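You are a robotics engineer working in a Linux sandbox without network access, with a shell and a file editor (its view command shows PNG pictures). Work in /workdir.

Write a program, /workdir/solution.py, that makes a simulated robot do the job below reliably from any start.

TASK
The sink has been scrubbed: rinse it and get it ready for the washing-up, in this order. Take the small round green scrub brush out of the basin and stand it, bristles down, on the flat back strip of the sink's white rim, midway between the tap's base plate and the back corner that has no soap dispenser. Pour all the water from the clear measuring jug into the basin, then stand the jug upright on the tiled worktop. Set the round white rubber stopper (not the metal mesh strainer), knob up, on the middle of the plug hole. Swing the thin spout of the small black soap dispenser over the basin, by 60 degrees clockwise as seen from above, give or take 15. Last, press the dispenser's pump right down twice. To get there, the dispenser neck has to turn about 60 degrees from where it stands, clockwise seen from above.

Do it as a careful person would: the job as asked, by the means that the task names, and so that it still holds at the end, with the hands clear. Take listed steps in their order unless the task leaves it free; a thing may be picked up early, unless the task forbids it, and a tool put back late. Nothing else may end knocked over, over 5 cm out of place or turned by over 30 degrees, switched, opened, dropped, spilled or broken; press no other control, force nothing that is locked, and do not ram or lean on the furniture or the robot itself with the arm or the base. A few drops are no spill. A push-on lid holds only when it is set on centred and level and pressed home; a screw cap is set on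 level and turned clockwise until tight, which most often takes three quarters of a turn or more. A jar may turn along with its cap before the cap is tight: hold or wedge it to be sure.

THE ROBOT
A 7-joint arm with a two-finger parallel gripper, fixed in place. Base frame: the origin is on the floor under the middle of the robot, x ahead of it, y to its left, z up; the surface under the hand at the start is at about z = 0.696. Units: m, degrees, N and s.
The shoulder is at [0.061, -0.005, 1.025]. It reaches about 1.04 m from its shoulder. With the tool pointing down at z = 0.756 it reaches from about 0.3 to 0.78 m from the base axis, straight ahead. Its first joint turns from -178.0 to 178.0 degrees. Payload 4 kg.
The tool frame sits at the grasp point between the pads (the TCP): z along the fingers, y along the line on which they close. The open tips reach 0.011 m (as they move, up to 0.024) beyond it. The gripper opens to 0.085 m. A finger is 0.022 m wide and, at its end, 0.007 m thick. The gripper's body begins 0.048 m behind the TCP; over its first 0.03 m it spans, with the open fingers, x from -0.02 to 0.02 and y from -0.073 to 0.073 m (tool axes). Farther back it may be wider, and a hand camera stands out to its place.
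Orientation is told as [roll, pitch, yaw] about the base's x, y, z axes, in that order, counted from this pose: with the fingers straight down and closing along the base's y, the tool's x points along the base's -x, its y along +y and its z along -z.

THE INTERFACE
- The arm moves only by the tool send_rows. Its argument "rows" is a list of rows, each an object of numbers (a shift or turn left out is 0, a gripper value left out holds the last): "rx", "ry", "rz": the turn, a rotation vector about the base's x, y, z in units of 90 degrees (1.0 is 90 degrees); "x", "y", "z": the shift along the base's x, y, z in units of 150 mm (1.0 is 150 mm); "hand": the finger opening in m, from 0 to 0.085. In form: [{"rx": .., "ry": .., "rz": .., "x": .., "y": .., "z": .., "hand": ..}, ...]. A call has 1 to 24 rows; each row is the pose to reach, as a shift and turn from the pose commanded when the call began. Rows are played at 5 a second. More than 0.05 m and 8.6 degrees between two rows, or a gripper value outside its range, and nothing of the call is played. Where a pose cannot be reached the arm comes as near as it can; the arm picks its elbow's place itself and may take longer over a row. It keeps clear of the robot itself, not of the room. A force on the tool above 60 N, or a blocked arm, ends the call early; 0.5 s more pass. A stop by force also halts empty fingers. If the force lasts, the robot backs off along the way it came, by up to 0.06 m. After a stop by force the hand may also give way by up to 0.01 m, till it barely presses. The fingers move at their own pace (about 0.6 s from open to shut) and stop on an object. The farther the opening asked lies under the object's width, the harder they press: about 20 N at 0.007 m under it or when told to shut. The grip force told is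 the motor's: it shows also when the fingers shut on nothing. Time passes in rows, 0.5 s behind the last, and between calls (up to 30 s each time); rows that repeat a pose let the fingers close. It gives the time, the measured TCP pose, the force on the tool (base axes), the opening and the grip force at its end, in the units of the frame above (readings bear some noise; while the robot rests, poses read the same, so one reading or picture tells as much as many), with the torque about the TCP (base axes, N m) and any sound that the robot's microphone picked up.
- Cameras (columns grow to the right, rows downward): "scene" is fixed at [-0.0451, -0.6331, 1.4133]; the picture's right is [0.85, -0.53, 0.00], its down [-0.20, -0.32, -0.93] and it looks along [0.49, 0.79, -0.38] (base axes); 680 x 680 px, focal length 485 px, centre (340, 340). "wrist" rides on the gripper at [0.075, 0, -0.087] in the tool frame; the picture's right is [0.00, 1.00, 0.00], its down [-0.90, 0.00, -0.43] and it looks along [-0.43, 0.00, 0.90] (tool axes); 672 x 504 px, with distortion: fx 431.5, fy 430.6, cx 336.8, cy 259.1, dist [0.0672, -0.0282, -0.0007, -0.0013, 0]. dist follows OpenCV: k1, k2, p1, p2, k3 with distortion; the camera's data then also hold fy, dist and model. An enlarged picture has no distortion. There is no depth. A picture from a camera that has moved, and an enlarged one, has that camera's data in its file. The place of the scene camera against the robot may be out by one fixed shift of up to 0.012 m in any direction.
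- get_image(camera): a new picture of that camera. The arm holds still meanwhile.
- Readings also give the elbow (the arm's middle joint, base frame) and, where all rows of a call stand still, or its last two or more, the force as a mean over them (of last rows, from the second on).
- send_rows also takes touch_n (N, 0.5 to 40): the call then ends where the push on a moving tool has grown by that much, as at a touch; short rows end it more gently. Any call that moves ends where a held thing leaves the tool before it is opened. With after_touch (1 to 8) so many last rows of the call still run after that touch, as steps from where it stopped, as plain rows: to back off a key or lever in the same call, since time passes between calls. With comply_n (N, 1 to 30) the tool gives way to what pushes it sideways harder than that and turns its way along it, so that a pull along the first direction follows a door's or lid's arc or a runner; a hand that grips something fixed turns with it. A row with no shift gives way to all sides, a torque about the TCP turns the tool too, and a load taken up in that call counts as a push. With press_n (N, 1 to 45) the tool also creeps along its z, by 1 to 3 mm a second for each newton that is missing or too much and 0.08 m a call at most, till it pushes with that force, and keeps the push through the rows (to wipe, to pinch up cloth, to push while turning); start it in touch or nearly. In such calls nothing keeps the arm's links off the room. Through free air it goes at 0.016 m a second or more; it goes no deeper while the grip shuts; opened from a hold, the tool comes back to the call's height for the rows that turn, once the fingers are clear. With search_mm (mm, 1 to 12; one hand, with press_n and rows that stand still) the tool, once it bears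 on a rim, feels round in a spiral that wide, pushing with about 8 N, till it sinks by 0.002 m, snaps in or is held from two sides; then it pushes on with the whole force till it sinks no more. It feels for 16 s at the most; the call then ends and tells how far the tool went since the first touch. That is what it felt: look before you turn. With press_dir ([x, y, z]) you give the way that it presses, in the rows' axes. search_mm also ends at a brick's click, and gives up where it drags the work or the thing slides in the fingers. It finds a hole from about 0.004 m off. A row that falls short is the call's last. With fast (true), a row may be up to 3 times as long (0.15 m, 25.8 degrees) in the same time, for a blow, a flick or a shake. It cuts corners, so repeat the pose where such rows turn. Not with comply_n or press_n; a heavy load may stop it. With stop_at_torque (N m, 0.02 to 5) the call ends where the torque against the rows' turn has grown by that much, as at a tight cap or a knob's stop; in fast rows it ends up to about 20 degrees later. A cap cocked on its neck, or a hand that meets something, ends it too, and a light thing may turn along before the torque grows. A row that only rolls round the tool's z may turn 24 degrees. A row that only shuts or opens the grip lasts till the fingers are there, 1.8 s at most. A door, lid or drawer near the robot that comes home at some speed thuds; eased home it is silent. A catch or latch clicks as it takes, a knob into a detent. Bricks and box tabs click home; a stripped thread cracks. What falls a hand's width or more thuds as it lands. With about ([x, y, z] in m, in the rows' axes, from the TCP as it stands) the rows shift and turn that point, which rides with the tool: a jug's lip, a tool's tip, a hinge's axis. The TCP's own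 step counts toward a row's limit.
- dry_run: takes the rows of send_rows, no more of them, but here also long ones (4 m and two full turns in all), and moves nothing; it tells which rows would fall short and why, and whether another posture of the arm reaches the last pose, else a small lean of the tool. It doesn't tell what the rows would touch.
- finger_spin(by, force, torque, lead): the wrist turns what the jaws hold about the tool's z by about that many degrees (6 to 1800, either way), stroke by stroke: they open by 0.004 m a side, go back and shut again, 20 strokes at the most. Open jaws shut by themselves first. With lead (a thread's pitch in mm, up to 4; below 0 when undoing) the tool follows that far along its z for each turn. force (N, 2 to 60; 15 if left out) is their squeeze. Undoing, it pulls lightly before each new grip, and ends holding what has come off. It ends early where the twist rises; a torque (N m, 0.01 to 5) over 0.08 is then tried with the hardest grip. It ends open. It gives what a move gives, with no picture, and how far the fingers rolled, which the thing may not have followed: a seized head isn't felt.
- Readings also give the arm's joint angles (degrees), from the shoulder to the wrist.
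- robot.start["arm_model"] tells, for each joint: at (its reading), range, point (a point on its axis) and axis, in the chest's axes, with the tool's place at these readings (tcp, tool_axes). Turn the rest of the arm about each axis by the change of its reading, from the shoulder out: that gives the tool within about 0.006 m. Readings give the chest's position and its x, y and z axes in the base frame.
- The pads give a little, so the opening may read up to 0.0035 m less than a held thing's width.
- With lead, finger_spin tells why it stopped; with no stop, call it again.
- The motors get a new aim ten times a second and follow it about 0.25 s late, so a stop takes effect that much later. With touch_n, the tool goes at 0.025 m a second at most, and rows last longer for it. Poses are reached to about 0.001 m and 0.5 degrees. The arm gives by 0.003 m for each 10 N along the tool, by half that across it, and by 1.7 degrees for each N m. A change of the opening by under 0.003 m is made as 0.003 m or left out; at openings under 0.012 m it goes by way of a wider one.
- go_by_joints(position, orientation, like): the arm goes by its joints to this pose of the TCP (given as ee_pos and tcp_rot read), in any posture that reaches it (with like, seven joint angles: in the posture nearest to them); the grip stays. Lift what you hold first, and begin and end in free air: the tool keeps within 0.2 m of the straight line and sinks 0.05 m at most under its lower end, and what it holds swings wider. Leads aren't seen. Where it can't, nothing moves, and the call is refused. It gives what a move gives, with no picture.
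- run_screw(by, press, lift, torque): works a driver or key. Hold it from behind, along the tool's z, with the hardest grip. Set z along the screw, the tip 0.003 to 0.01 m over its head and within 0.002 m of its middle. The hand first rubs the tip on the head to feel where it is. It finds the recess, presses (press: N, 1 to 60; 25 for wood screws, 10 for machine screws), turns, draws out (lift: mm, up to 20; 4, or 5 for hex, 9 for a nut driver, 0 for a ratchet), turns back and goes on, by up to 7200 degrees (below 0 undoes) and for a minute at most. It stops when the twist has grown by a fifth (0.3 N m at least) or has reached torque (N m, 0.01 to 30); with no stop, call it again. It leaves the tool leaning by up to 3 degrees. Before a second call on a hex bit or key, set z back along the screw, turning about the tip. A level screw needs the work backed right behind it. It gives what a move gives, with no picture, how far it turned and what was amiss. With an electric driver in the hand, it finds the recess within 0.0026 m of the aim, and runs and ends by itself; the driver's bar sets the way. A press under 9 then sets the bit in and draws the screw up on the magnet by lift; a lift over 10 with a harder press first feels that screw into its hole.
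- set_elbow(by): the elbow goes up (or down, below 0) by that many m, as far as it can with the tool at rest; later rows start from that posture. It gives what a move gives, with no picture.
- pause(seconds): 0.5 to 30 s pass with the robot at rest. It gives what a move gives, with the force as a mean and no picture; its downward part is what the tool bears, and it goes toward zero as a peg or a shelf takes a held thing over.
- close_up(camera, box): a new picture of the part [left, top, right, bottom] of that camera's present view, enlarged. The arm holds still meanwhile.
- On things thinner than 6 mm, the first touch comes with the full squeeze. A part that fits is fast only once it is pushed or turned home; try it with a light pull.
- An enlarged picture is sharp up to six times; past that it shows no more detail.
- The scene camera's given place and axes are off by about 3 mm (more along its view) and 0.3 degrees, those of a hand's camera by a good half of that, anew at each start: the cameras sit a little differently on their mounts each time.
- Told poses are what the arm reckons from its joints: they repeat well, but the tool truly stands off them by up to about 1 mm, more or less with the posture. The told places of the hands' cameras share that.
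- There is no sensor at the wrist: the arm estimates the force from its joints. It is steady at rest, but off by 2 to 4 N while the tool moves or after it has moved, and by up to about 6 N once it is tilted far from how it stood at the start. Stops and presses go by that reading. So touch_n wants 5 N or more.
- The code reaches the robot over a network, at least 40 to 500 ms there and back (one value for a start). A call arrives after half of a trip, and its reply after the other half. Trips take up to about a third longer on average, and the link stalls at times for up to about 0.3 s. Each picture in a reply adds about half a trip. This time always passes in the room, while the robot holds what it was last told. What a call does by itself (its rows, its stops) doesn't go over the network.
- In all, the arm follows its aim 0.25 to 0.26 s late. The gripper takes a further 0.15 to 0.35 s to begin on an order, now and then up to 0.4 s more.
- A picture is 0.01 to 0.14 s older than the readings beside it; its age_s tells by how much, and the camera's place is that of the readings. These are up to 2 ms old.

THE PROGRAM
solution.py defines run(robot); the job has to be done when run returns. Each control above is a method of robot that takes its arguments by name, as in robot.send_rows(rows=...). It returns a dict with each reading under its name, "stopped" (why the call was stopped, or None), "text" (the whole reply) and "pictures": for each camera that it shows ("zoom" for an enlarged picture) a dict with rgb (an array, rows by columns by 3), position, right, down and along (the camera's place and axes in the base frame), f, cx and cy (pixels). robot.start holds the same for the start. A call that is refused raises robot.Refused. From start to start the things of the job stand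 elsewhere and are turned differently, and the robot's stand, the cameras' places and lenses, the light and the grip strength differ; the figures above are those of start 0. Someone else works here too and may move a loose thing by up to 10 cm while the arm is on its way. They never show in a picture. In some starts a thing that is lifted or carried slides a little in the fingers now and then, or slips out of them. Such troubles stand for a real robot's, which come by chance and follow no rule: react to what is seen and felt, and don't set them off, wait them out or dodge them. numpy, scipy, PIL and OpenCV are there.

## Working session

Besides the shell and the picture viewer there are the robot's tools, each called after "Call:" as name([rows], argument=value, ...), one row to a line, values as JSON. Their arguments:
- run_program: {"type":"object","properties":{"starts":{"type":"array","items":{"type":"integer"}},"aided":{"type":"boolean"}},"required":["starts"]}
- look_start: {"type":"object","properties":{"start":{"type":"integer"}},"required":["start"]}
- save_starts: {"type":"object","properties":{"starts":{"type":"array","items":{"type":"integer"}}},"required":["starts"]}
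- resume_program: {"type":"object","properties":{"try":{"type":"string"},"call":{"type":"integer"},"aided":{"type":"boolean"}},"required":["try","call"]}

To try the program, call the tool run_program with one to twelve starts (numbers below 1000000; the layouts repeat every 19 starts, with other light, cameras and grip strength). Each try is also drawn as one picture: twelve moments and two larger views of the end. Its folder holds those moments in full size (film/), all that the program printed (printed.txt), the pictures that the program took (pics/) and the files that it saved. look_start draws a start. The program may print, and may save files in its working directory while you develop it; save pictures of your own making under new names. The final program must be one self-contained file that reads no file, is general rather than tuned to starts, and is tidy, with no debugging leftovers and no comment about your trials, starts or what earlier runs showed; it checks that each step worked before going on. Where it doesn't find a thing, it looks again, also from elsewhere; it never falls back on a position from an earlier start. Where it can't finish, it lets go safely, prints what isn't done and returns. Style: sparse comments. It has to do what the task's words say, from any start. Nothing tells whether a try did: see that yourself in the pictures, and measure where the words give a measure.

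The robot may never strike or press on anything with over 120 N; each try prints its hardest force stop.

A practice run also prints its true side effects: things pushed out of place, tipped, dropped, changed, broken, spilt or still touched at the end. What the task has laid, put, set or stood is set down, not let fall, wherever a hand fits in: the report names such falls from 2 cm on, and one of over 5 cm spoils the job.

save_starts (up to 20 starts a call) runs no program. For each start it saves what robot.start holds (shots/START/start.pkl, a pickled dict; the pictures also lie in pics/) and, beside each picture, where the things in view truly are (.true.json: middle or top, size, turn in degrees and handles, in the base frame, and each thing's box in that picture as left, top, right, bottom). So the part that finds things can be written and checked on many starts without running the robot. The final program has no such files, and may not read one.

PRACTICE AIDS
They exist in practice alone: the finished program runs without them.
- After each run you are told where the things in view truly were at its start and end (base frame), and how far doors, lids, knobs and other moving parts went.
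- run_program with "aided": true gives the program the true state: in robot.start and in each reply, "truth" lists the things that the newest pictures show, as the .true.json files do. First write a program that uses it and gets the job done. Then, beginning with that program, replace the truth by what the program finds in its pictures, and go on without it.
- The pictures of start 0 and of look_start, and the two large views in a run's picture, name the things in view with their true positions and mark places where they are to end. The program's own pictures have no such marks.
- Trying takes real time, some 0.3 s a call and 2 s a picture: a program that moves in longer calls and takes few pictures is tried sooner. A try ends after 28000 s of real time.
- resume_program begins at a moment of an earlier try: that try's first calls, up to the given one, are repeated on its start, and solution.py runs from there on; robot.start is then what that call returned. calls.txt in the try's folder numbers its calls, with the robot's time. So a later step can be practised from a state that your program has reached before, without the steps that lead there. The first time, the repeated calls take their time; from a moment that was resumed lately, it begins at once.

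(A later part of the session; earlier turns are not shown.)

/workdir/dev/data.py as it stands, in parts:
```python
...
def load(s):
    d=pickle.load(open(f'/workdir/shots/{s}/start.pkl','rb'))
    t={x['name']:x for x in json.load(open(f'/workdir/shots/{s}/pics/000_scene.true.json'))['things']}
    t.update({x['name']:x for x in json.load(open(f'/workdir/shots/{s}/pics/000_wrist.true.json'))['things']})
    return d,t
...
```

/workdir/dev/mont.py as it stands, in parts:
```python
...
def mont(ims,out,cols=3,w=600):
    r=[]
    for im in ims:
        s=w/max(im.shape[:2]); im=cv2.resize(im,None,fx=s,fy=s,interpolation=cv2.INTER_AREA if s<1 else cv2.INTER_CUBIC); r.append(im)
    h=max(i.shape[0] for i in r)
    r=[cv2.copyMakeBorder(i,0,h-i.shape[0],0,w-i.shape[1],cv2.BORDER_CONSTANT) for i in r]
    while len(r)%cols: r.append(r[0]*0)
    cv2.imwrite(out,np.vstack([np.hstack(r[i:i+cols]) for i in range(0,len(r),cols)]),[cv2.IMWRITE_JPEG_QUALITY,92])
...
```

```bash
cd /workdir && cat dev/c_move.py dev/dbg.py dev/d_aided.py dev/e_task.py build.sh pr.sh
```

```text
# ---------------------------------------------------------------- motion

class Slipped(Exception):
    """What the hand held has left it."""


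class Hand:
    """Moves the tool, with poses given in the sink's frame."""

    DOWN = np.diag([-1.0, 1.0, -1.0])

    def __init__(self, robot, planner):
        self.robot, self.planner, self.state = robot, planner, robot.start
        self.aim = self.base_pose()

    def base_pose(self):
        axes = Rotation.from_euler('xyz', self.state['tcp_rot'], degrees=True).as_matrix() @ self.DOWN
        return np.array(self.state['ee_pos']), axes

    @property
    def pose(self):
        (position, axes), sink = self.base_pose(), self.planner.sink
        return sink.from_base(position), sink.axes.T @ axes

    @property
    def target(self):
        sink = self.planner.sink
        return sink.from_base(self.aim[0]), sink.axes.T @ self.aim[1]

    @property
    def posture(self):
        return np.radians(self.state['joint angles'])

    @property
    def gap(self):
        return self.state['finger_gap']

    @property
    def force(self):
        return np.array(self.state['force']) @ self.planner.sink.axes

    def take(self, reply):
        self.state = reply
        trace(self, reply)  # DEV
        return reply

    def follow(self, poses, opening=None, **options):
        """Plays poses as rows; returns why it stopped early, or None."""
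        sink = self.planner.sink
        for i in range(0, len(poses), 24):
            rows = []
            for position, axes in poses[i:i + 24]:
                aim = sink.to_base(position), sink.axes @ axes
                swing = Rotation.from_matrix(aim[1] @ self.aim[1].T).as_rotvec() / (np.pi / 2)
                row = dict(zip(('x', 'y', 'z', 'rx', 'ry', 'rz'), np.r_[(aim[0] - self.aim[0]) / 0.15, swing].tolist()))
                rows.append(row if opening is None else dict(row, hand=float(opening)))
            stopped = self.take(self.robot.send_rows(rows=rows, **options))['stopped']
            if not stopped and np.linalg.norm(self.base_pose()[0] - aim[0]) > 0.015:
                stopped = 'fell short'
            self.aim = self.base_pose() if stopped else aim
            if stopped:
                return stopped
        return None

    def move(self, *poses, step=0.03, turn_step=6.0, **options):
        return self.follow(through([self.target, *poses], step, turn_step)[1:], **options)

    def grip(self, opening):
        return self.follow([self.target] * 2, opening)

    def rest(self, seconds):
        self.take(self.robot.pause(seconds=seconds))

    def travel(self, posture):
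        """Goes to a posture through free air, in short joint moves."""
        for _ in range(4):
            route = self.planner.route(self.posture, posture)
            if route is None:
                break
            stops = [q for a, b in zip(route, route[1:]) for q in
                     np.linspace(a, b, int((np.abs(b - a) / (0.6, 0.5, 0.7, 0.6, 0.9, 0.7, 1.6)).max()) + 2)[1:]]
            if all(self.hop(q) for q in stops):
                return True
        return False

    def hop(self, q):
        position, axes, _, _ = self.planner.arm.forward(q[None])
        angles = Rotation.from_matrix(axes[0] @ self.DOWN).as_euler('xyz', degrees=True)
        try:
            reply = self.take(self.robot.go_by_joints(position=position[0].tolist(), orientation=angles.tolist(),
                                                      like=np.degrees(q).tolist()))
        except self.robot.Refused as refusal:
            log('refused', refusal, np.degrees(q).round())  # DEV
            return False
        arrived = not reply['stopped'] and np.linalg.norm(self.base_pose()[0] - position[0]) < 0.005
        self.aim = (position[0], axes[0]) if arrived else self.base_pose()
        log('   hop off', np.degrees(self.posture - q).round())  # DEV
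        return arrived and np.abs(self.posture - q).max() < 0.35


import pickle, time, re
np.set_printoptions(precision=4, suppress=True, linewidth=160)
TRUTH = {}
SHOTS = []
def log(*a): print(*a, flush=True)
def trace(hand, r):
    for t in r.get('truth', []) or []: TRUTH[t['name']] = t
    p, R = hand.pose
    extra = [l for l in r['text'].split('\n') if not re.match(r'(clock|ee_pos|tcp_rot|force:|ft_torque|finger_gap|grip_force|joint|elbow|chest)', l)]
    log(' t', r['clock'], p.round(4), 'z', R[:, 2].round(2), 'q', np.round(r['joint angles']).astype(int), 'F', hand.force.round(1), 'T', r['ft_torque'], 'gap', r['finger_gap'], r['grip_force'], r['stopped'] or '', extra or '')
def true_frame(start):
    for t in start['truth']: TRUTH[t['name']] = t
    return Frame(*TRUTH['plug hole']['top'][:2], TRUTH['white sink']['yaw'] + 90)
def true_jug(sink):
    t = TRUTH['measuring jug']; yaw = t['yaw'] - sink.yaw
    return sink.from_base(t['centre']) - 0.014 * heading(yaw), yaw
def scene_zoom(robot, sink, P, size):
    ref = robot.start['pictures']['scene']; d = sink.to_base(P) - ref['position']; z = d @ ref['along']
    u = ref['cx'] + ref['f'] * (d @ ref['right']) / z; v = ref['cy'] + ref['f'] * (d @ ref['down']) / z; h = ref['f'] * size / z / 2
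    r = robot.close_up(camera='scene', box=[int(max(0, u - h)), int(max(0, v - h)), int(min(680, u + h)), int(min(680, v + h))])
    for t in r.get('truth', []) or []: TRUTH[t['name']] = t
    return r


class Eyes:
    def __init__(self, robot, planner):
        self.robot, self.planner, self.tag = robot, planner, ''
        self.true = true_frame(robot.start)
    def shoot(self, camera='wrist'):
        r = self.robot.get_image(camera=camera)
        for t in r.get('truth', []) or []: TRUTH[t['name']] = t
        p = dict(r['pictures'][camera]); log('shot', len(SHOTS), camera)
        q = dict(p); q['rgb'] = cv2.imencode('.png', p['rgb'])[1]
        SHOTS.append(dict(pic=q, tag=self.tag, cam=camera, truth=dict(TRUTH), seen=[t['name'] for t in r.get('truth', [])], gap=r.get('finger_gap'), ee=r.get('ee_pos'), rot=r.get('tcp_rot'), sink=(*self.true.origin[:2], self.true.yaw)))
        return p
    def find_sink(self): self.planner.sink = self.true
    def refine_sink(self, views): pass
    def ledge(self): return np.array([0.249, 0.244, RIM_Z])
    def _foot(self, n):
        t = TRUTH[n]; return at_height(self.true.from_base(t['centre']), t['foot_top_z'][0])
    def brush(self, view): return self._foot('palm scrub brush')
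    def stopper(self, view): return self._foot('rubber sink stopper')
    def jug(self, views): return true_jug(self.true)
    def pump(self, views): return self.true.from_base(TRUTH['soap pump']['handles'][0]), 180 + TRUTH.get('dispenser neck', {'now': 60})['now']


# ---------------------------------------------------------------- the job

BRUSH_GRIP = 0.027
KNOB_GRIP = 0.03
JUG_MIDDLE = np.array([-0.275, 0.595, 1.0])
FINGER_END = 0.024


def jug_spheres(jug, hold):
    """Spheres round a standing jug, in the axes of the tool pose that holds it."""
    centre, yaw = jug
    body = np.array([at_height(centre, TOP_Z + 0.045), at_height(centre, TOP_Z + 0.105),
                     at_height(centre - 0.05 * heading(yaw), TOP_Z + 0.13)])
    return np.column_stack([(body - hold[0]) @ hold[1], (0.058, 0.066, 0.026)])


def handle_holds(jug):
    """Ways to take the jug's handle: (cost, opening, width, hover, standoff, hold)."""
    centre, yaw = jug
    out, holds = heading(yaw), []
    for flip in (False, True):
        for cost, lean, radius, z in ((0.0, 40, 0.092, 1.014), (0.0, 25, 0.092, 1.016), (0.2, 55, 0.092, 1.008),
                                      (0.2, 10, 0.091, 1.018), (0.4, -5, 0.089, 1.022), (0.6, 70, 0.092, 1.0),
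                                      (1.0, -18, 0.089, 1.026), (1.8, -30, 0.092, 1.03)):
            hold = (at_height(centre + radius * out, z), hand_axes(yaw + 180, lean, flip))
            back = shifted(hold, -0.05 * hand_axes(yaw + 180, max(lean, 0))[:, 2])
            holds.append((cost, 0.085, 0.0215, (at_height(back[0], 1.1), hold[1]), back, hold))
        for side in (90, -90):
            for cost, lean in ((2.0, 60), (2.2, 75)):
                hold = (at_height(centre + 0.094 * out, 0.99), hand_axes(yaw + side, lean, flip))
                back = shifted(hold, -0.06 * hold[1][:, 2])
                holds.append((cost, 0.03, 0.012, (at_height(back[0], 1.1), hold[1]), back, hold))
    return holds


def pouring(jug, hold, lip, swing, low):
    """Tool poses that carry the lifted jug to the basin, and those that then tip it about its lip."""
    centre, yaw = jug
    lifted = shifted(hold, 0.06 * Z)
    spout = heading(yaw + 180 + swing)
    mouth = at_height(lip, TOP_Z + 0.205)
    middle = at_height(centre, TOP_Z + 0.205)
    count = int(np.ceil(max(abs(swing) / 8, apart(mouth - 0.0725 * spout, middle) / 0.04)))
    carry = [shifted(turned(lifted, turn(Z, swing * s), middle), s * (mouth - 0.0725 * spout - middle))
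             for s in np.linspace(0, 1, count + 1)]
    tip = [shifted(turned(carry[-1], turn(np.cross(Z, spout), angle), mouth),
                   (low - mouth[2]) * min(angle / 72, 1) ** 1.5 * Z) for angle in range(8, 113, 8)]
    return carry, tip


class Job:
    def __init__(self, robot):
        self.planner = Planner(robot.start)
        self.hand = Hand(robot, self.planner)
        self.eyes = Eyes(robot, self.planner)
        self.things = self.planner.room.things
        position, axes = self.hand.base_pose()
        self.camera = (robot.start['pictures']['wrist']['position'] - position) @ axes

    # -- shared moves

    def go(self, ways, costs=None, **options):
        """Travels to the beginning of the best way and returns that way's index, or None."""
        choice = self.planner.choose(ways, self.hand.posture, costs, **options)
        log('choice', choice and (choice.index, np.degrees(choice.posture).round(), round(choice.cost, 2), round(choice.clearance, 3), round(choice.slack)))  # DEV
        return choice.index if choice and self.hand.travel(choice.posture) else None

    def look(self, target, distance, slant=15, toward=None):
        """A wrist picture of a place, seen as nearly as may be from that distance, slant and heading."""
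        if toward is None:
            toward = bearing(target - self.planner.sink.from_base(self.planner.arm.shoulder))
        ways, costs = [], []
        for far in (0.0, -0.05, 0.05):
            for more in (0, 12, 24):
                for aside in (0, -25, 25):
                    axes = hand_axes(toward + aside, slant + more)
                    eye = target - (distance + far) * axes[:, 2]
                    sight = np.linspace(eye, target - 0.12 * axes[:, 2], 12)
                    hidden = max(0.0, 1 - self.planner.room.distance(sight, self.things).min() / 0.05)
                    for roll in (0, -45, 45, -135, 135, 180):
                        rolled = axes @ turn(Z, roll) @ turn(Y, 15)
                        ways.append([(eye - rolled @ self.camera, rolled)])
                        costs.append(abs(far) * 10 + more / 20 + abs(aside) / 60 + 4 * hidden)
        if self.go(ways, costs, extra=Arm.TIPS, least=(0.025, 8.0)) is None:
            return None
        return self.eyes.shoot()

    def lower(self, pose, below=0.012):
        """Sets what is held down by touch near a pose; returns how far above that pose it bore."""
        self.carry([shifted(pose, 0.015 * Z)], step=0.012, touch_n=9)
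        if self.hand.target[0][2] < pose[0][2] + 0.017:
            self.carry([shifted(pose, -below * Z)], step=0.002, touch_n=6)
        return self.hand.pose[0][2] - pose[0][2]

    def carry(self, poses, **options):
        width = self.hand.gap
        stopped = self.hand.move(*poses, **options)
        if self.hand.gap < 0.6 * width or 'left' in (stopped or ''):
            raise Slipped
        return stopped

    # -- steps

    def survey(self):
        self.eyes.find_sink()
        self.things.update(jug=(JUG_MIDDLE, 0.2, 1.05), pump=(PUMP - (0.02, 0.025), 0.055, PUMP_TOP))
        views = [self.look(np.array([0.08, -0.1, 0.85]), 0.5, 20, -10), self.look(np.array([0.1, 0.2, 0.88]), 0.47, 20, 20)]
        self.eyes.refine_sink(views)

    def brush(self):
        hand = self.hand
        goal = self.eyes.ledge() + BRUSH_GRIP * Z
        place = self.eyes.brush(self.look(np.array([0.1, -0.11, 0.72]), 0.36, 20, -5))
        for _ in range(5):
            holds, costs = [], []
            for lean in (15, 25, 35, 45):
                for first in (-40, -20, 0, 20):
                    for last in (0, 20, 40):
                        for flip in (False, True):
                            holds.append((hand_axes(first, lean, flip), hand_axes((first + last) / 2, lean, flip), hand_axes(last, lean, flip)))
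                            costs.append(abs(lean - 25) / 40 + 0.3 * flip)

            def way(place, axes):
                hold = place + BRUSH_GRIP * Z
                return [(hold - 0.085 * axes[0][:, 2], axes[0]), (hold, axes[0]), (hold + 0.04 * Z, axes[0]),
                        (np.array([0.04, 0.08, 0.77]), axes[1]), (np.array([0.08, 0.2, 0.8]), axes[2]),
                        (np.array([0.1, 0.21, goal[2] + 0.035]), axes[2]), (goal + 0.03 * Z, axes[2]), (goal, axes[2]),
                        (goal - 0.085 * axes[2][:, 2], axes[2])]

            index = self.go([through(way(place, axes), 0.04, 8) for axes in holds], costs)
            if index is None:
                raise Unfinished('no way to the brush')
            before, place = place, self.eyes.brush(self.eyes.shoot())
            if apart(before, place) < 0.015:
                break
        poses = way(place, holds[index])
        hand.move(poses[0], poses[1], touch_n=8)
        self.eyes.shoot()
        hand.grip(0.04)
        self.carry(poses[2:7])
        self.eyes.shoot()
        log('bore', self.lower(poses[7]))
        hand.grip(0.085)
        hand.move(poses[8])
        log('brush at', self.eyes.brush(self.eyes.shoot()), goal)
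        self.things['brush'] = (goal, 0.033, RIM_Z + 0.055)

    def plan_pour(self, jug):
        """The best hold on the handle together with a way to pour."""
        planner, now = self.planner, self.hand.posture
        shoulder = planner.sink.from_base(planner.arm.shoulder)
        options = []
        for grasp in handle_holds(jug):
            cost, _, _, hover, back, hold = grasp
            approach = through([hover, back, hold, shifted(hold, 0.06 * Z)], 0.05)
            choice = planner.choose([approach], now, ignore=('jug',))
            if choice is None:
                continue
            cost += 3 * (1 - choice.clearance / 0.045) ** 2 + 3 * (1 - choice.slack / 20) ** 2
            spheres = jug_spheres(jug, hold)
            for toward in range(0, 360, 30):
                for middle in ((-0.04, 0.16), (-0.06, 0.1), (0.02, 0.17), (-0.07, -0.06)):
                    lip = np.array(middle) - 0.02 * heading(toward)[:2]
                    for swing in wrap(toward - jug[1] - 180) + np.array([-360, 0, 360]):
                        if abs(swing) < 230:
                            for low, extra in ((0.93, 0.0), (0.99, 0.5)):
                                options.append((cost + extra + abs(swing) / 250 + 0.5 * (middle[1] < 0),
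                                                grasp, approach, spheres, (lip, swing, low)))
        options.sort(key=lambda option: option[0])
        best = None
        for first in range(0, len(options), 150):
            if best and best[0].cost < options[first][0] + 1.2:
                break
            groups = {}
            for option in options[first:first + 150]:
                groups.setdefault(id(option[1]), []).append(option)
            for group in groups.values():
                _, grasp, approach, spheres, _ = group[0]
                ways, kept = [], []
                for option in group:
                    carry, tip = pouring(jug, grasp[5], *option[4])
                    if self.hand_fits(carry[1:] + tip, spheres, shoulder):
                        ways.append(approach + carry[1:] + tip)
                        kept.append(option)
                choice = ways and planner.choose(ways, now, [option[0] for option in kept], ignore=('jug',))
                if choice and (best is None or choice.cost < best[0].cost):
                    best = choice, grasp, kept[choice.index][4]
        return best

    def hand_fits(self, poses, spheres, shoulder):
        position, axes = np.array([p for p, _ in poses]), np.array([r for _, r in poses])
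        reach = np.linalg.norm(position - self.planner.arm.hand_length * axes[:, :, 2] - shoulder, axis=1)
        if reach.min() < 0.26 or reach.max() > 0.735:
            return False
        spheres = np.vstack([spheres, Arm.HAND])
        centres = position[:, None] + spheres[:, :3] @ axes.transpose(0, 2, 1)
        return (self.planner.room.distance(centres, ('jug',)) - spheres[:, 3]).min() > 0.02

    def jug(self):
        hand = self.hand
        views = [self.look(JUG_MIDDLE, 0.42, 12)]
        jug = self.eyes.jug(views)
        base = bearing(jug[0] - self.planner.sink.from_base(self.planner.arm.shoulder))
        views.append(self.look(at_height(jug[0], 1.02), 0.33, 25, base - 50))
        views.append(self.look(at_height(jug[0], 1.02), 0.33, 25, base + 40))
        jug = self.eyes.jug(views)
        for _ in range(4):
            self.things['jug'] = (jug[0], 0.105, 1.05)
            t0 = time.time()  # DEV
            plan = self.plan_pour(jug)
            if plan is None:
                raise Unfinished('no way to pour')
            choice, (_, opening, width, hover, back, hold), pour = plan
            log('pour plan', time.time() - t0, choice, opening, hold, pour)  # DEV
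            hand.travel(choice.posture)
            before, jug = jug, self.eyes.jug([self.eyes.shoot()])
            if apart(before[0], jug[0]) < 0.015:
                break
        hand.move(back, opening=opening, touch_n=7)
        self.eyes.shoot()
        hand.move(hold, touch_n=7)
        self.eyes.shoot()
        hand.grip(0.0)
        carry, tip = pouring(jug, hold, *pour)
        self.carry(carry[:1], step=0.012)
        self.eyes.shoot()
        self.carry(carry[1:], step=0.025, turn_step=5)
        hand.rest(1)
        self.carry(tip[:5], turn_step=4.1)
        self.carry(tip[5:10], turn_step=1.4)
        self.eyes.shoot('scene')
        self.carry(tip[10:], turn_step=2.1)
        hand.rest(3)
        self.eyes.shoot()
        self.eyes.shoot('scene')
        self.carry(tip[-2::-1] + carry[-1:], turn_step=4.1)
        hand.rest(1)
        self.carry(carry[-2::-1], step=0.025, turn_step=5)
        self.eyes.shoot()
        log('bore', self.lower(hold))
        hand.grip(opening)
        hand.move(back, hover)
        hand.grip(0.085)
        self.eyes.shoot()
        self.look(at_height(jug[0], 1.0), 0.36, 15)

    def stopper(self):
        hand = self.hand
        place = self.eyes.stopper(self.look(np.array([0.05, 0.43, TOP_Z]), 0.36, 12))
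        goal = np.array([0, 0, FLOOR_Z + KNOB_GRIP])
        for _ in range(5):
            holds, costs = [], []
            for lean in (5, 12, 20, 28, 36):
                for first in (0, 20, 40, 60):
                    for last in (-20, 0, 20):
                        for flip in (False, True):
                            holds.append((hand_axes(first, lean, flip), hand_axes((first + last) / 2, lean, flip), hand_axes(last, lean, flip)))
                            costs.append(lean / 30 + 0.3 * flip)

            def way(place, axes):
                hold = place + KNOB_GRIP * Z
                return [(hold - 0.085 * axes[0][:, 2], axes[0]), (hold, axes[0]), (at_height(hold, 0.985), axes[0]),
                        (np.array([-0.03, 0.17, 0.985]), axes[1]), (np.array([-0.04, 0.16, 0.79]), axes[1]),
                        (goal + 0.035 * Z, axes[2]), (goal, axes[2]), (goal - 0.07 * axes[2][:, 2], axes[2])]

            index = self.go([through(way(place, axes), 0.04, 8) for axes in holds], costs)
            if index is None:
                raise Unfinished('no way to the stopper')
            before, place = place, self.eyes.stopper(self.eyes.shoot())
            if apart(before, place) < 0.015:
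                break
        poses = way(place, holds[index])
        hand.move(poses[0], poses[1], opening=0.06, touch_n=8)
        self.eyes.shoot()
        hand.grip(0.01)
        self.carry(poses[2:3])
        self.eyes.shoot()
        self.carry(poses[3:6])
        self.eyes.shoot()
        log('bore', self.lower(poses[6]))
        hand.grip(0.06)
        hand.move(poses[7])
        hand.grip(0.085)
        log('stopper at', self.eyes.stopper(self.eyes.shoot()))

    def spout(self):
        hand = self.hand
        target = at_height(PUMP - (0.015, 0.015), 0.96)
        views = [self.look(target, 0.26, 10, -15), self.look(target, 0.26, 35, 10)]
        pump, angle = self.eyes.pump(views)
        end = angle - 58
        ways, costs = [], []
        for lean in (15, 25, 35, 45):
            for toward in (-30, -15, 0, 15):
                for flip in (False, True):
                    axes = hand_axes(toward, lean, flip)
                    side = 0.0035 + 0.0075 * abs(np.cos(np.radians(toward - end))) + 0.011 * abs(np.sin(np.radians(toward - end))) / np.cos(np.radians(lean))
                    def spot(a, side):
                        return (at_height(pump, 0.968) + 0.05 * heading(a) + side * heading(a + 90) - 0.008 * axes[:, 2], axes)
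                    arc = [spot(angle, 0.03)] + [spot(a, side) for a in np.linspace(angle, end, 13)]
                    ways.append([shifted(arc[0], 0.06 * Z)] + arc + [spot(end, side + 0.012), shifted(spot(end, side + 0.012), 0.06 * Z)])
                    costs.append(lean / 40 + abs(toward) / 60)
        index = self.go([through(way) for way in ways], costs, ignore=('pump',))
        way = ways[index]
        hand.grip(0.0)
        self.eyes.shoot()
        hand.move(way[1], touch_n=8)
        hand.move(*way[2:-2], step=0.003, touch_n=12)
        self.eyes.shoot()
        hand.move(*way[-2:])
        hand.grip(0.085)
        views = [self.look(target, 0.26, 10, -15)]
        log('spout', self.eyes.pump(views), TRUTH['dispenser neck'])
        self.pump_place = pump

    def press(self):
        hand = self.hand
        ways, costs = [], []
        for lean in (0, 10, 20, 30, 40):
            for toward in (-40, -25, -10, 5):
                for flip in (False, True):
                    axes = hand_axes(toward, lean, flip)
                    edge = FINGER_END * axes[:, 2] - min(lean / 15, 1) * 0.009 * hand_axes(toward, lean)[:, 0]
                    touch = (at_height(self.pump_place, PUMP_TOP) - edge, axes)
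                    ways.append([shifted(touch, 0.05 * Z), touch, shifted(touch, -0.022 * Z)])
                    costs.append(lean / 30)
        way = ways[self.go([through(way) for way in ways], costs, ignore=('pump',))]
        hand.grip(0.0)
        for _ in range(2):
            hand.move(shifted(way[1], 0.008 * Z))
            for k in range(-2, 12):
                if hand.move(shifted(way[1], -0.002 * k * Z), step=0.002) or hand.force[2] > 28:
                    break
            self.eyes.shoot()
            log('pump', TRUTH['soap pump'])
            hand.move(shifted(way[1], 0.015 * Z), step=0.005)
            hand.rest(1)
        hand.move(way[0])
        hand.grip(0.085)
        self.look(np.array([0.0, 0.0, 0.8]), 0.55, 25)


def run(robot):
    job = Job(robot)
    try:
        for step in (job.survey, job.brush, job.jug, job.stopper, job.spout, job.press):
            log('#####', step.__name__)  # DEV
            job.eyes.tag = step.__name__  # DEV
            step()
    finally:  # DEV
        pickle.dump(SHOTS, open('shots.pkl', 'wb'))  # DEV
#!/bin/bash
cd /workdir
case $1 in
aided) cat dev/a_base.py dev/dbg.py dev/b_plan.py dev/c_move.py dev/d_aided.py dev/e_task.py > solution.py;;
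esac
python3 -m py_compile solution.py
#!/bin/bash
# compact log: pr.sh run_dir
grep -v -E "hop off|^shot" $1/printed.txt | sed -E "s/ T \[[^]]*\]//; s/\['mean force[^']*'\]//; s/ +/ /g" | cut -c1-${2:-170}
```

View /workdir/runs/005_start11/film.png

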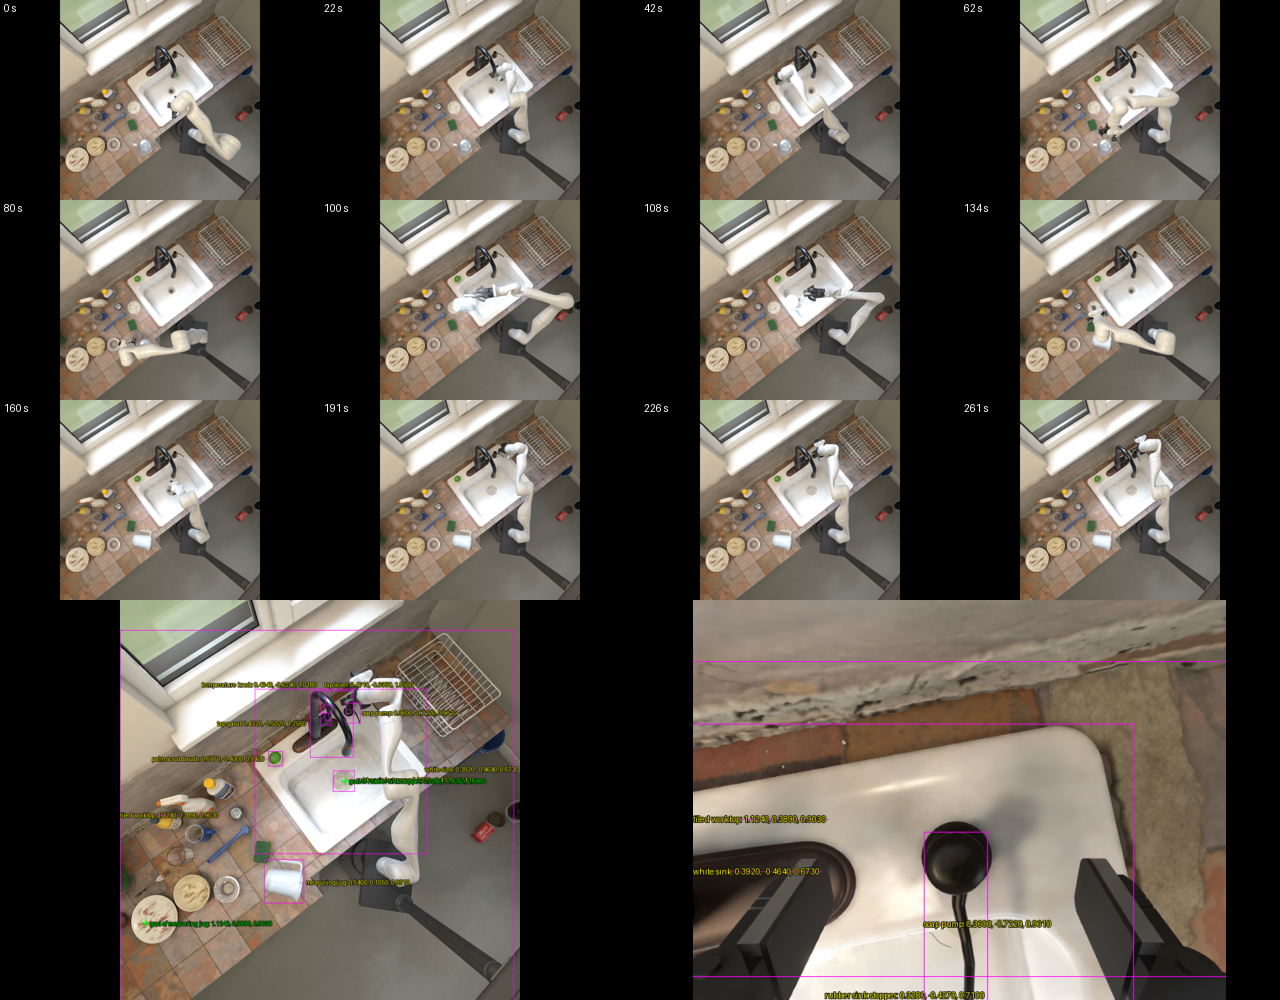

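```bash
cd /workdir && cat dev/data.py dev/mont.py && python3 -c "
import pickle
S=pickle.load(open('runs/005_start11/shots.pkl','rb'))
for i,s in enumerate(S): print(i,s['tag'],s['cam'],s['gap'],len(s['seen']))
print(S[0]['pic'].keys()); print({k:v for k,v in S[0]['pic'].items() if k!='rgb'})
for k,v in S[-1]['truth'].items(): print(k,v)
" | cut -c1-330
```

```text
import pickle,json,numpy as np,cv2
def load(s):
    d=pickle.load(open(f'/workdir/shots/{s}/start.pkl','rb'))
    t={x['name']:x for x in json.load(open(f'/workdir/shots/{s}/pics/000_scene.true.json'))['things']}
    t.update({x['name']:x for x in json.load(open(f'/workdir/shots/{s}/pics/000_wrist.true.json'))['things']})
    return d,t
def frame(t):
    """room frame: origin under the plug hole, x to the wall"""
    a=np.radians(t['white sink']['yaw']+90); R=np.array([[np.cos(a),-np.sin(a),0],[np.sin(a),np.cos(a),0],[0,0,1]])
    o=np.array(t['plug hole']['top'])*[1,1,0]
    return R,o
def proj(pic,P):
    d=np.asarray(P,float)-pic['position']; z=d@pic['along']; x=d@pic['right']/z; y=d@pic['down']/z
    if 'dist' in pic:
        k1,k2,p1,p2,k3=pic['dist']; r2=x*x+y*y; g=1+k1*r2+k2*r2*r2+k3*r2**3
        x,y=x*g+2*p1*x*y+p2*(r2+2*x*x),y*g+p1*(r2+2*y*y)+2*p2*x*y
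    return np.stack([pic['cx']+pic['f']*x,pic['cy']+pic.get('fy',pic['f'])*y],-1)
def warp(pic,P):
    uv=proj(pic,P).astype(np.float32)
    return cv2.remap(pic['rgb'],uv[...,0]-.5,uv[...,1]-.5,cv2.INTER_LINEAR)
def plane(pic,origin,ex,ez,hw,z0,z1,res,grid,gain=1):
    us=np.arange(-hw,hw,res); vs=np.arange(z1,z0,-res); U,V=np.meshgrid(us,vs)
    P=np.array(origin)+U[...,None]*np.array(ex)+V[...,None]*np.array(ez)
    im=warp(pic,P)[:,:,::-1].copy()
    if gain!=1: im=np.clip((im-im.mean())*gain+128,0,255).astype(np.uint8)
    ov=im.copy()
    for g in np.arange(-1,1.5,grid):
        if -hw<g<hw: u=int(round((g+hw)/res)); cv2.line(ov,(u,0),(u,9999),(255,255,0),1); cv2.putText(im,'%g'%round(g*1000),(u+1,12),0,.4,(0,0,255),1)
        if z0<g<z1: v=int(round((z1-g)/res)); cv2.line(ov,(0,v),(9999,v),(255,255,0),1); cv2.putText(im,'%g'%round(g*1000),(0,v-1),0,.4,(0,0,255),1)
    return cv2.addWeighted(im,.7,ov,.3,0)
import sys,cv2,numpy as np
def mont(ims,out,cols=3,w=600):
    r=[]
    for im in ims:
        s=w/max(im.shape[:2]); im=cv2.resize(im,None,fx=s,fy=s,interpolation=cv2.INTER_AREA if s<1 else cv2.INTER_CUBIC); r.append(im)
    h=max(i.shape[0] for i in r)
    r=[cv2.copyMakeBorder(i,0,h-i.shape[0],0,w-i.shape[1],cv2.BORDER_CONSTANT) for i in r]
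    while len(r)%cols: r.append(r[0]*0)
    cv2.imwrite(out,np.vstack([np.hstack(r[i:i+cols]) for i in range(0,len(r),cols)]),[cv2.IMWRITE_JPEG_QUALITY,92])
if __name__=='__main__':
    out,cols,w=sys.argv[1],int(sys.argv[2]),int(sys.argv[3])
    mont([cv2.imread(f) for f in sys.argv[4:]],out,cols,w)
0 survey wrist None 12
1 brush wrist None 11
2 brush wrist None 10
3 brush wrist None 10
4 brush wrist None 16
5 brush wrist None 16
6 jug wrist None 9
7 jug wrist None 9
8 jug wrist None 10
9 jug wrist None 15
10 jug wrist None 15
11 jug wrist None 15
12 jug wrist None 15
13 jug scene None 13
14 jug wrist None 10
15 jug scene None 10
16 jug wrist None 13
17 jug wrist None 13
18 stopper wrist None 15
19 stopper wrist None 16
20 stopper wrist None 16
21 stopper wrist None 16
22 stopper wrist None 9
23 stopper wrist None 9
24 spout wrist None 10
25 spout wrist None 10
26 spout wrist None 11
27 spout wrist None 11
28 spout wrist None 10
29 press wrist None 9
30 press wrist None 9
dict_keys(['position', 'right', 'down', 'along', 'f', 'cx', 'cy', 'fy', 'dist', 'model', 'age_s', 'rgb'])
{'position': array([ 0.3952, -0.287 ,  1.322 ]), 'right': array([-0.3034,  0.9233, -0.2353]), 'down': array([0.8314, 0.3772, 0.4081]), 'along': array([ 0.4655, -0.0718, -0.8821]), 'f': 431.5, 'cx': 336.8, 'cy': 259.1, 'fy': 430.6, 'dist': array([ 0.0672, -0.0282, -0.0007, -0.0013,  0.    ]), 'model': 'radial', 'age_s': 0.039}
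palm scrub brush {'name': 'palm scrub brush', 'centre': [0.677, -0.43, 0.942], 'size': [0.065, 0.058, 0.054], 'yaw': 59.0, 'tilt': 0, 'foot_top_z': [0.915, 0.969]}
sink ledge {'name': 'sink ledge', 'top': [0.677, -0.429, 0.915], 'size': [0.14, 0.084], 'yaw': -135.0}
measuring jug {'name': 'measuring jug', 'centre': [0.54, 0.105, 0.951], 'size': [0.173, 0.12, 0.145], 'yaw': -92.0, 'tilt': 86, 'foot_top_z': [0.854, 1.049], 'handles': [[0.531, 0.033, 0.916]]}
white sink {'name': 'white sink', 'centre': [0.392, -0.464, 0.673], 'size': [0.653, 0.629, 0.484], 'yaw': -135.0, 'tilt': 0, 'foot_top_z': [0.431, 0.915]}
tiled worktop {'name': 'tiled worktop', 'top': [1.124, 0.389, 0.903], 'size': [1.38, 0.73], 'yaw': -135.0}
rubber sink stopper {'name': 'rubber sink stopper', 'centre': [0.328, -0.427, 0.71], 'size': [0.12, 0.12, 0.028], 'yaw': 145.0, 'tilt': 0, 'foot_top_z': [0.696, 0.724], 'handles': [[0.328, -0.427, 0.72]]}
plug hole {'name': 'plug hole', 'top': [0.328, -0.426, 0.696], 'size': [0.024, 0.024], 'yaw': -135.0}
soap pump {'name': 'soap pump', 'centre': [0.36, -0.722, 0.95], 'handles': [[0.363, -0.726, 0.968]], 'moves': 'slides', 'axis': [0.0, 0.0, -1.0], 'now': 0.011, 'shut_open': [0.0, 0.013]}
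tap spout {'name': 'tap spout', 'centre': [0.432, -0.502, 1.256], 'handles': [[0.361, -0.432, 1.207]], 'moves': 'turns', 'axis': [0.0, 0.0, 1.0], 'pivot': [0.51, -0.58, 1.135], 'now': 0.0, 'shut_open': [0.0, 55.0]}
tap lever {'name': 'tap lever', 'centre': [0.461, -0.635, 1.05], 'handles': [[0.481, -0.67, 1.089]], 'moves': 'turns', 'axis': [0.59, -0.59, -0.56], 'pivot': [0.462, -0.626, 1.026], 'now': 0.0, 'shut_open': [0.0, 28.0]}
temperature knob {'name': 'temperature knob', 'centre': [0.464, -0.624, 1.018], 'handles': [[0.462, -0.626, 1.018]], 'moves': 'turns', 'axis': [-0.71, -0.71, 0.0], 'pivot': [0.509, -0.579, 1.018], 'now': -0.0, 'shut_open': [0.0, 80.0]}
cream cleanser flip lid {'name': 'cream cleanser flip lid', 'centre': [0.877, -0.24, 1.113], 'handles': [[0.859, -0.228, 1.11]], 'moves': 'turns', 'axis': [0.57, 0.82, 0.0], 'pivot': [0.893, -0.252, 1.11], 'now': -0.0, 'shut_open': [0.0, 150.0]}
cream cleanser {'name': 'cream cleanser', 'centre': [0.877, -0.24, 1.006], 'size': [0.08, 0.046, 0.205], 'yaw': -125.0, 'tilt': 0, 'foot_top_z': [0.903, 1.108]}
steel scourer {'name': 'steel scourer', 'centre': [0.813, -0.148, 0.92], 'size': [0.074, 0.074, 0.035], 'yaw': -135.0, 'tilt': 0, 'foot_top_z': [0.903, 0.938]}
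sponge {'name': 'sponge', 'centre': [0.663, 0.006, 0.919], 'corners': [[0.694, -0.038, 0.906], [0.692, 0.051, 0.906], [0.632, 0.05, 0.932], [0.634, -0.039, 0.92]], 'top_z': 0.935}
dish brush {'name': 'dish brush', 'centre': [0.82, -0.007, 0.923], 'size': [0.25, 0.05, 0.039], 'yaw': -131.0, 'tilt': 0, 'foot_top_z': [0.903, 0.942], 'handles': [[0.862, 0.043, 0.916]]}
spray bottle {'name': 'spray bottle', 'centre': [0.972, -0.152, 1.038], 'size': [0.111, 0.058, 0.27], 'yaw': -155.0, 'tilt': 0, 'foot_top_z': [0.903, 1.173]}
mug {'name': 'mug', 'centre': [0.93, -0.039, 0.95], 'size': [0.116, 0.078, 0.095], 'yaw': -165.0, 'tilt': 0, 'foot_top_z': [0.903, 0.998], 'handles': [[0.878, -0.053, 0.958]]}
mesh sink strainer {'name': 'mesh sink strainer', 'centre': [0.787, 0.186, 0.918], 'size': [0.115, 0.115, 0.031], 'yaw': -135.0, 'tilt': 0, 'foot_top_z': [0.903, 0.934]}
top drawer {'name': 'top drawer', 'centre': [0.758, 0.119, 0.767], 'handles': [[0.531, 0.346, 0.787]], 'moves': 'slides', 'axis': [-0.71, 0.71, 0.0], 'now': 0.0, 'shut_open': [0.0, 0.64]}
cereal bowl {'name': 'cereal bowl', 'centre': [0.919, 0.212, 0.937], 'size': [0.15, 0.148, 0.068], 'yaw': -135.0, 'tilt': 0, 'foot_top_z': [0.903, 0.971]}
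tumbler {'name': 'tumbler', 'centre': [1.004, 0.071, 0.949], 'size': [0.08, 0.078, 0.092], 'yaw': -135.0, 'tilt': 0, 'foot_top_z': [0.903, 0.995]}
dish soap bottle {'name': 'dish soap bottle', 'centre': [1.071, -0.067, 0.996], 'size': [0.06, 0.06, 0.186], 'yaw': -130.0, 'tilt': 0, 'foot_top_z': [0.903, 1.089]}
dispenser neck {'name': 'dispenser neck', 'centre': [0.363, -0.726, 0.942], 'moves': 'turns', 'axis': [0.0, 0.0, 1.0], 'pivot': [0.363, -0.726, 0.915], 'now': 21.6, 'shut_open': [0.0, 60.0]}
dish rack {'name': 'dish rack', 'centre': [-0.067, -0.887, 0.966], 'size': [0.4, 0.3, 0.125], 'yaw': -45.0, 'tilt': 0, 'foot_top_z': [0.903, 1.028]}
```

```bash
cd /workdir && cat > dev/shots.py <<'E'
import pickle,cv2,numpy as np,sys
from mont import mont
def load_shots(run):
    S=pickle.load(open(f'/workdir/runs/{run}/shots.pkl','rb'))
    for s in S: s['pic']['rgb']=cv2.imdecode(s['pic']['rgb'],1)
    return S
if __name__=='__main__':
    S=load_shots(sys.argv[1]); idx=[int(a) for a in sys.argv[5:]]
    ims=[]
    for i in idx:
        im=S[i]['pic']['rgb'][:,:,::-1].copy(); cv2.putText(im,str(i),(5,25),0,.8,(0,0,255),2); ims.append(im)
    mont(ims,sys.argv[2],int(sys.argv[3]),int(sys.argv[4]))
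E
cd dev && python3 shots.py 005_start11 ../my/a.jpg 4 440 0 1 2 3 4 5 6 7 8 9 10 11 && python3 shots.py 005_start11 ../my/b.jpg 4 440 12 14 16 17 18 19 20 21 22 23 24 25 26 27 28 29
```

```text
(no output)
```

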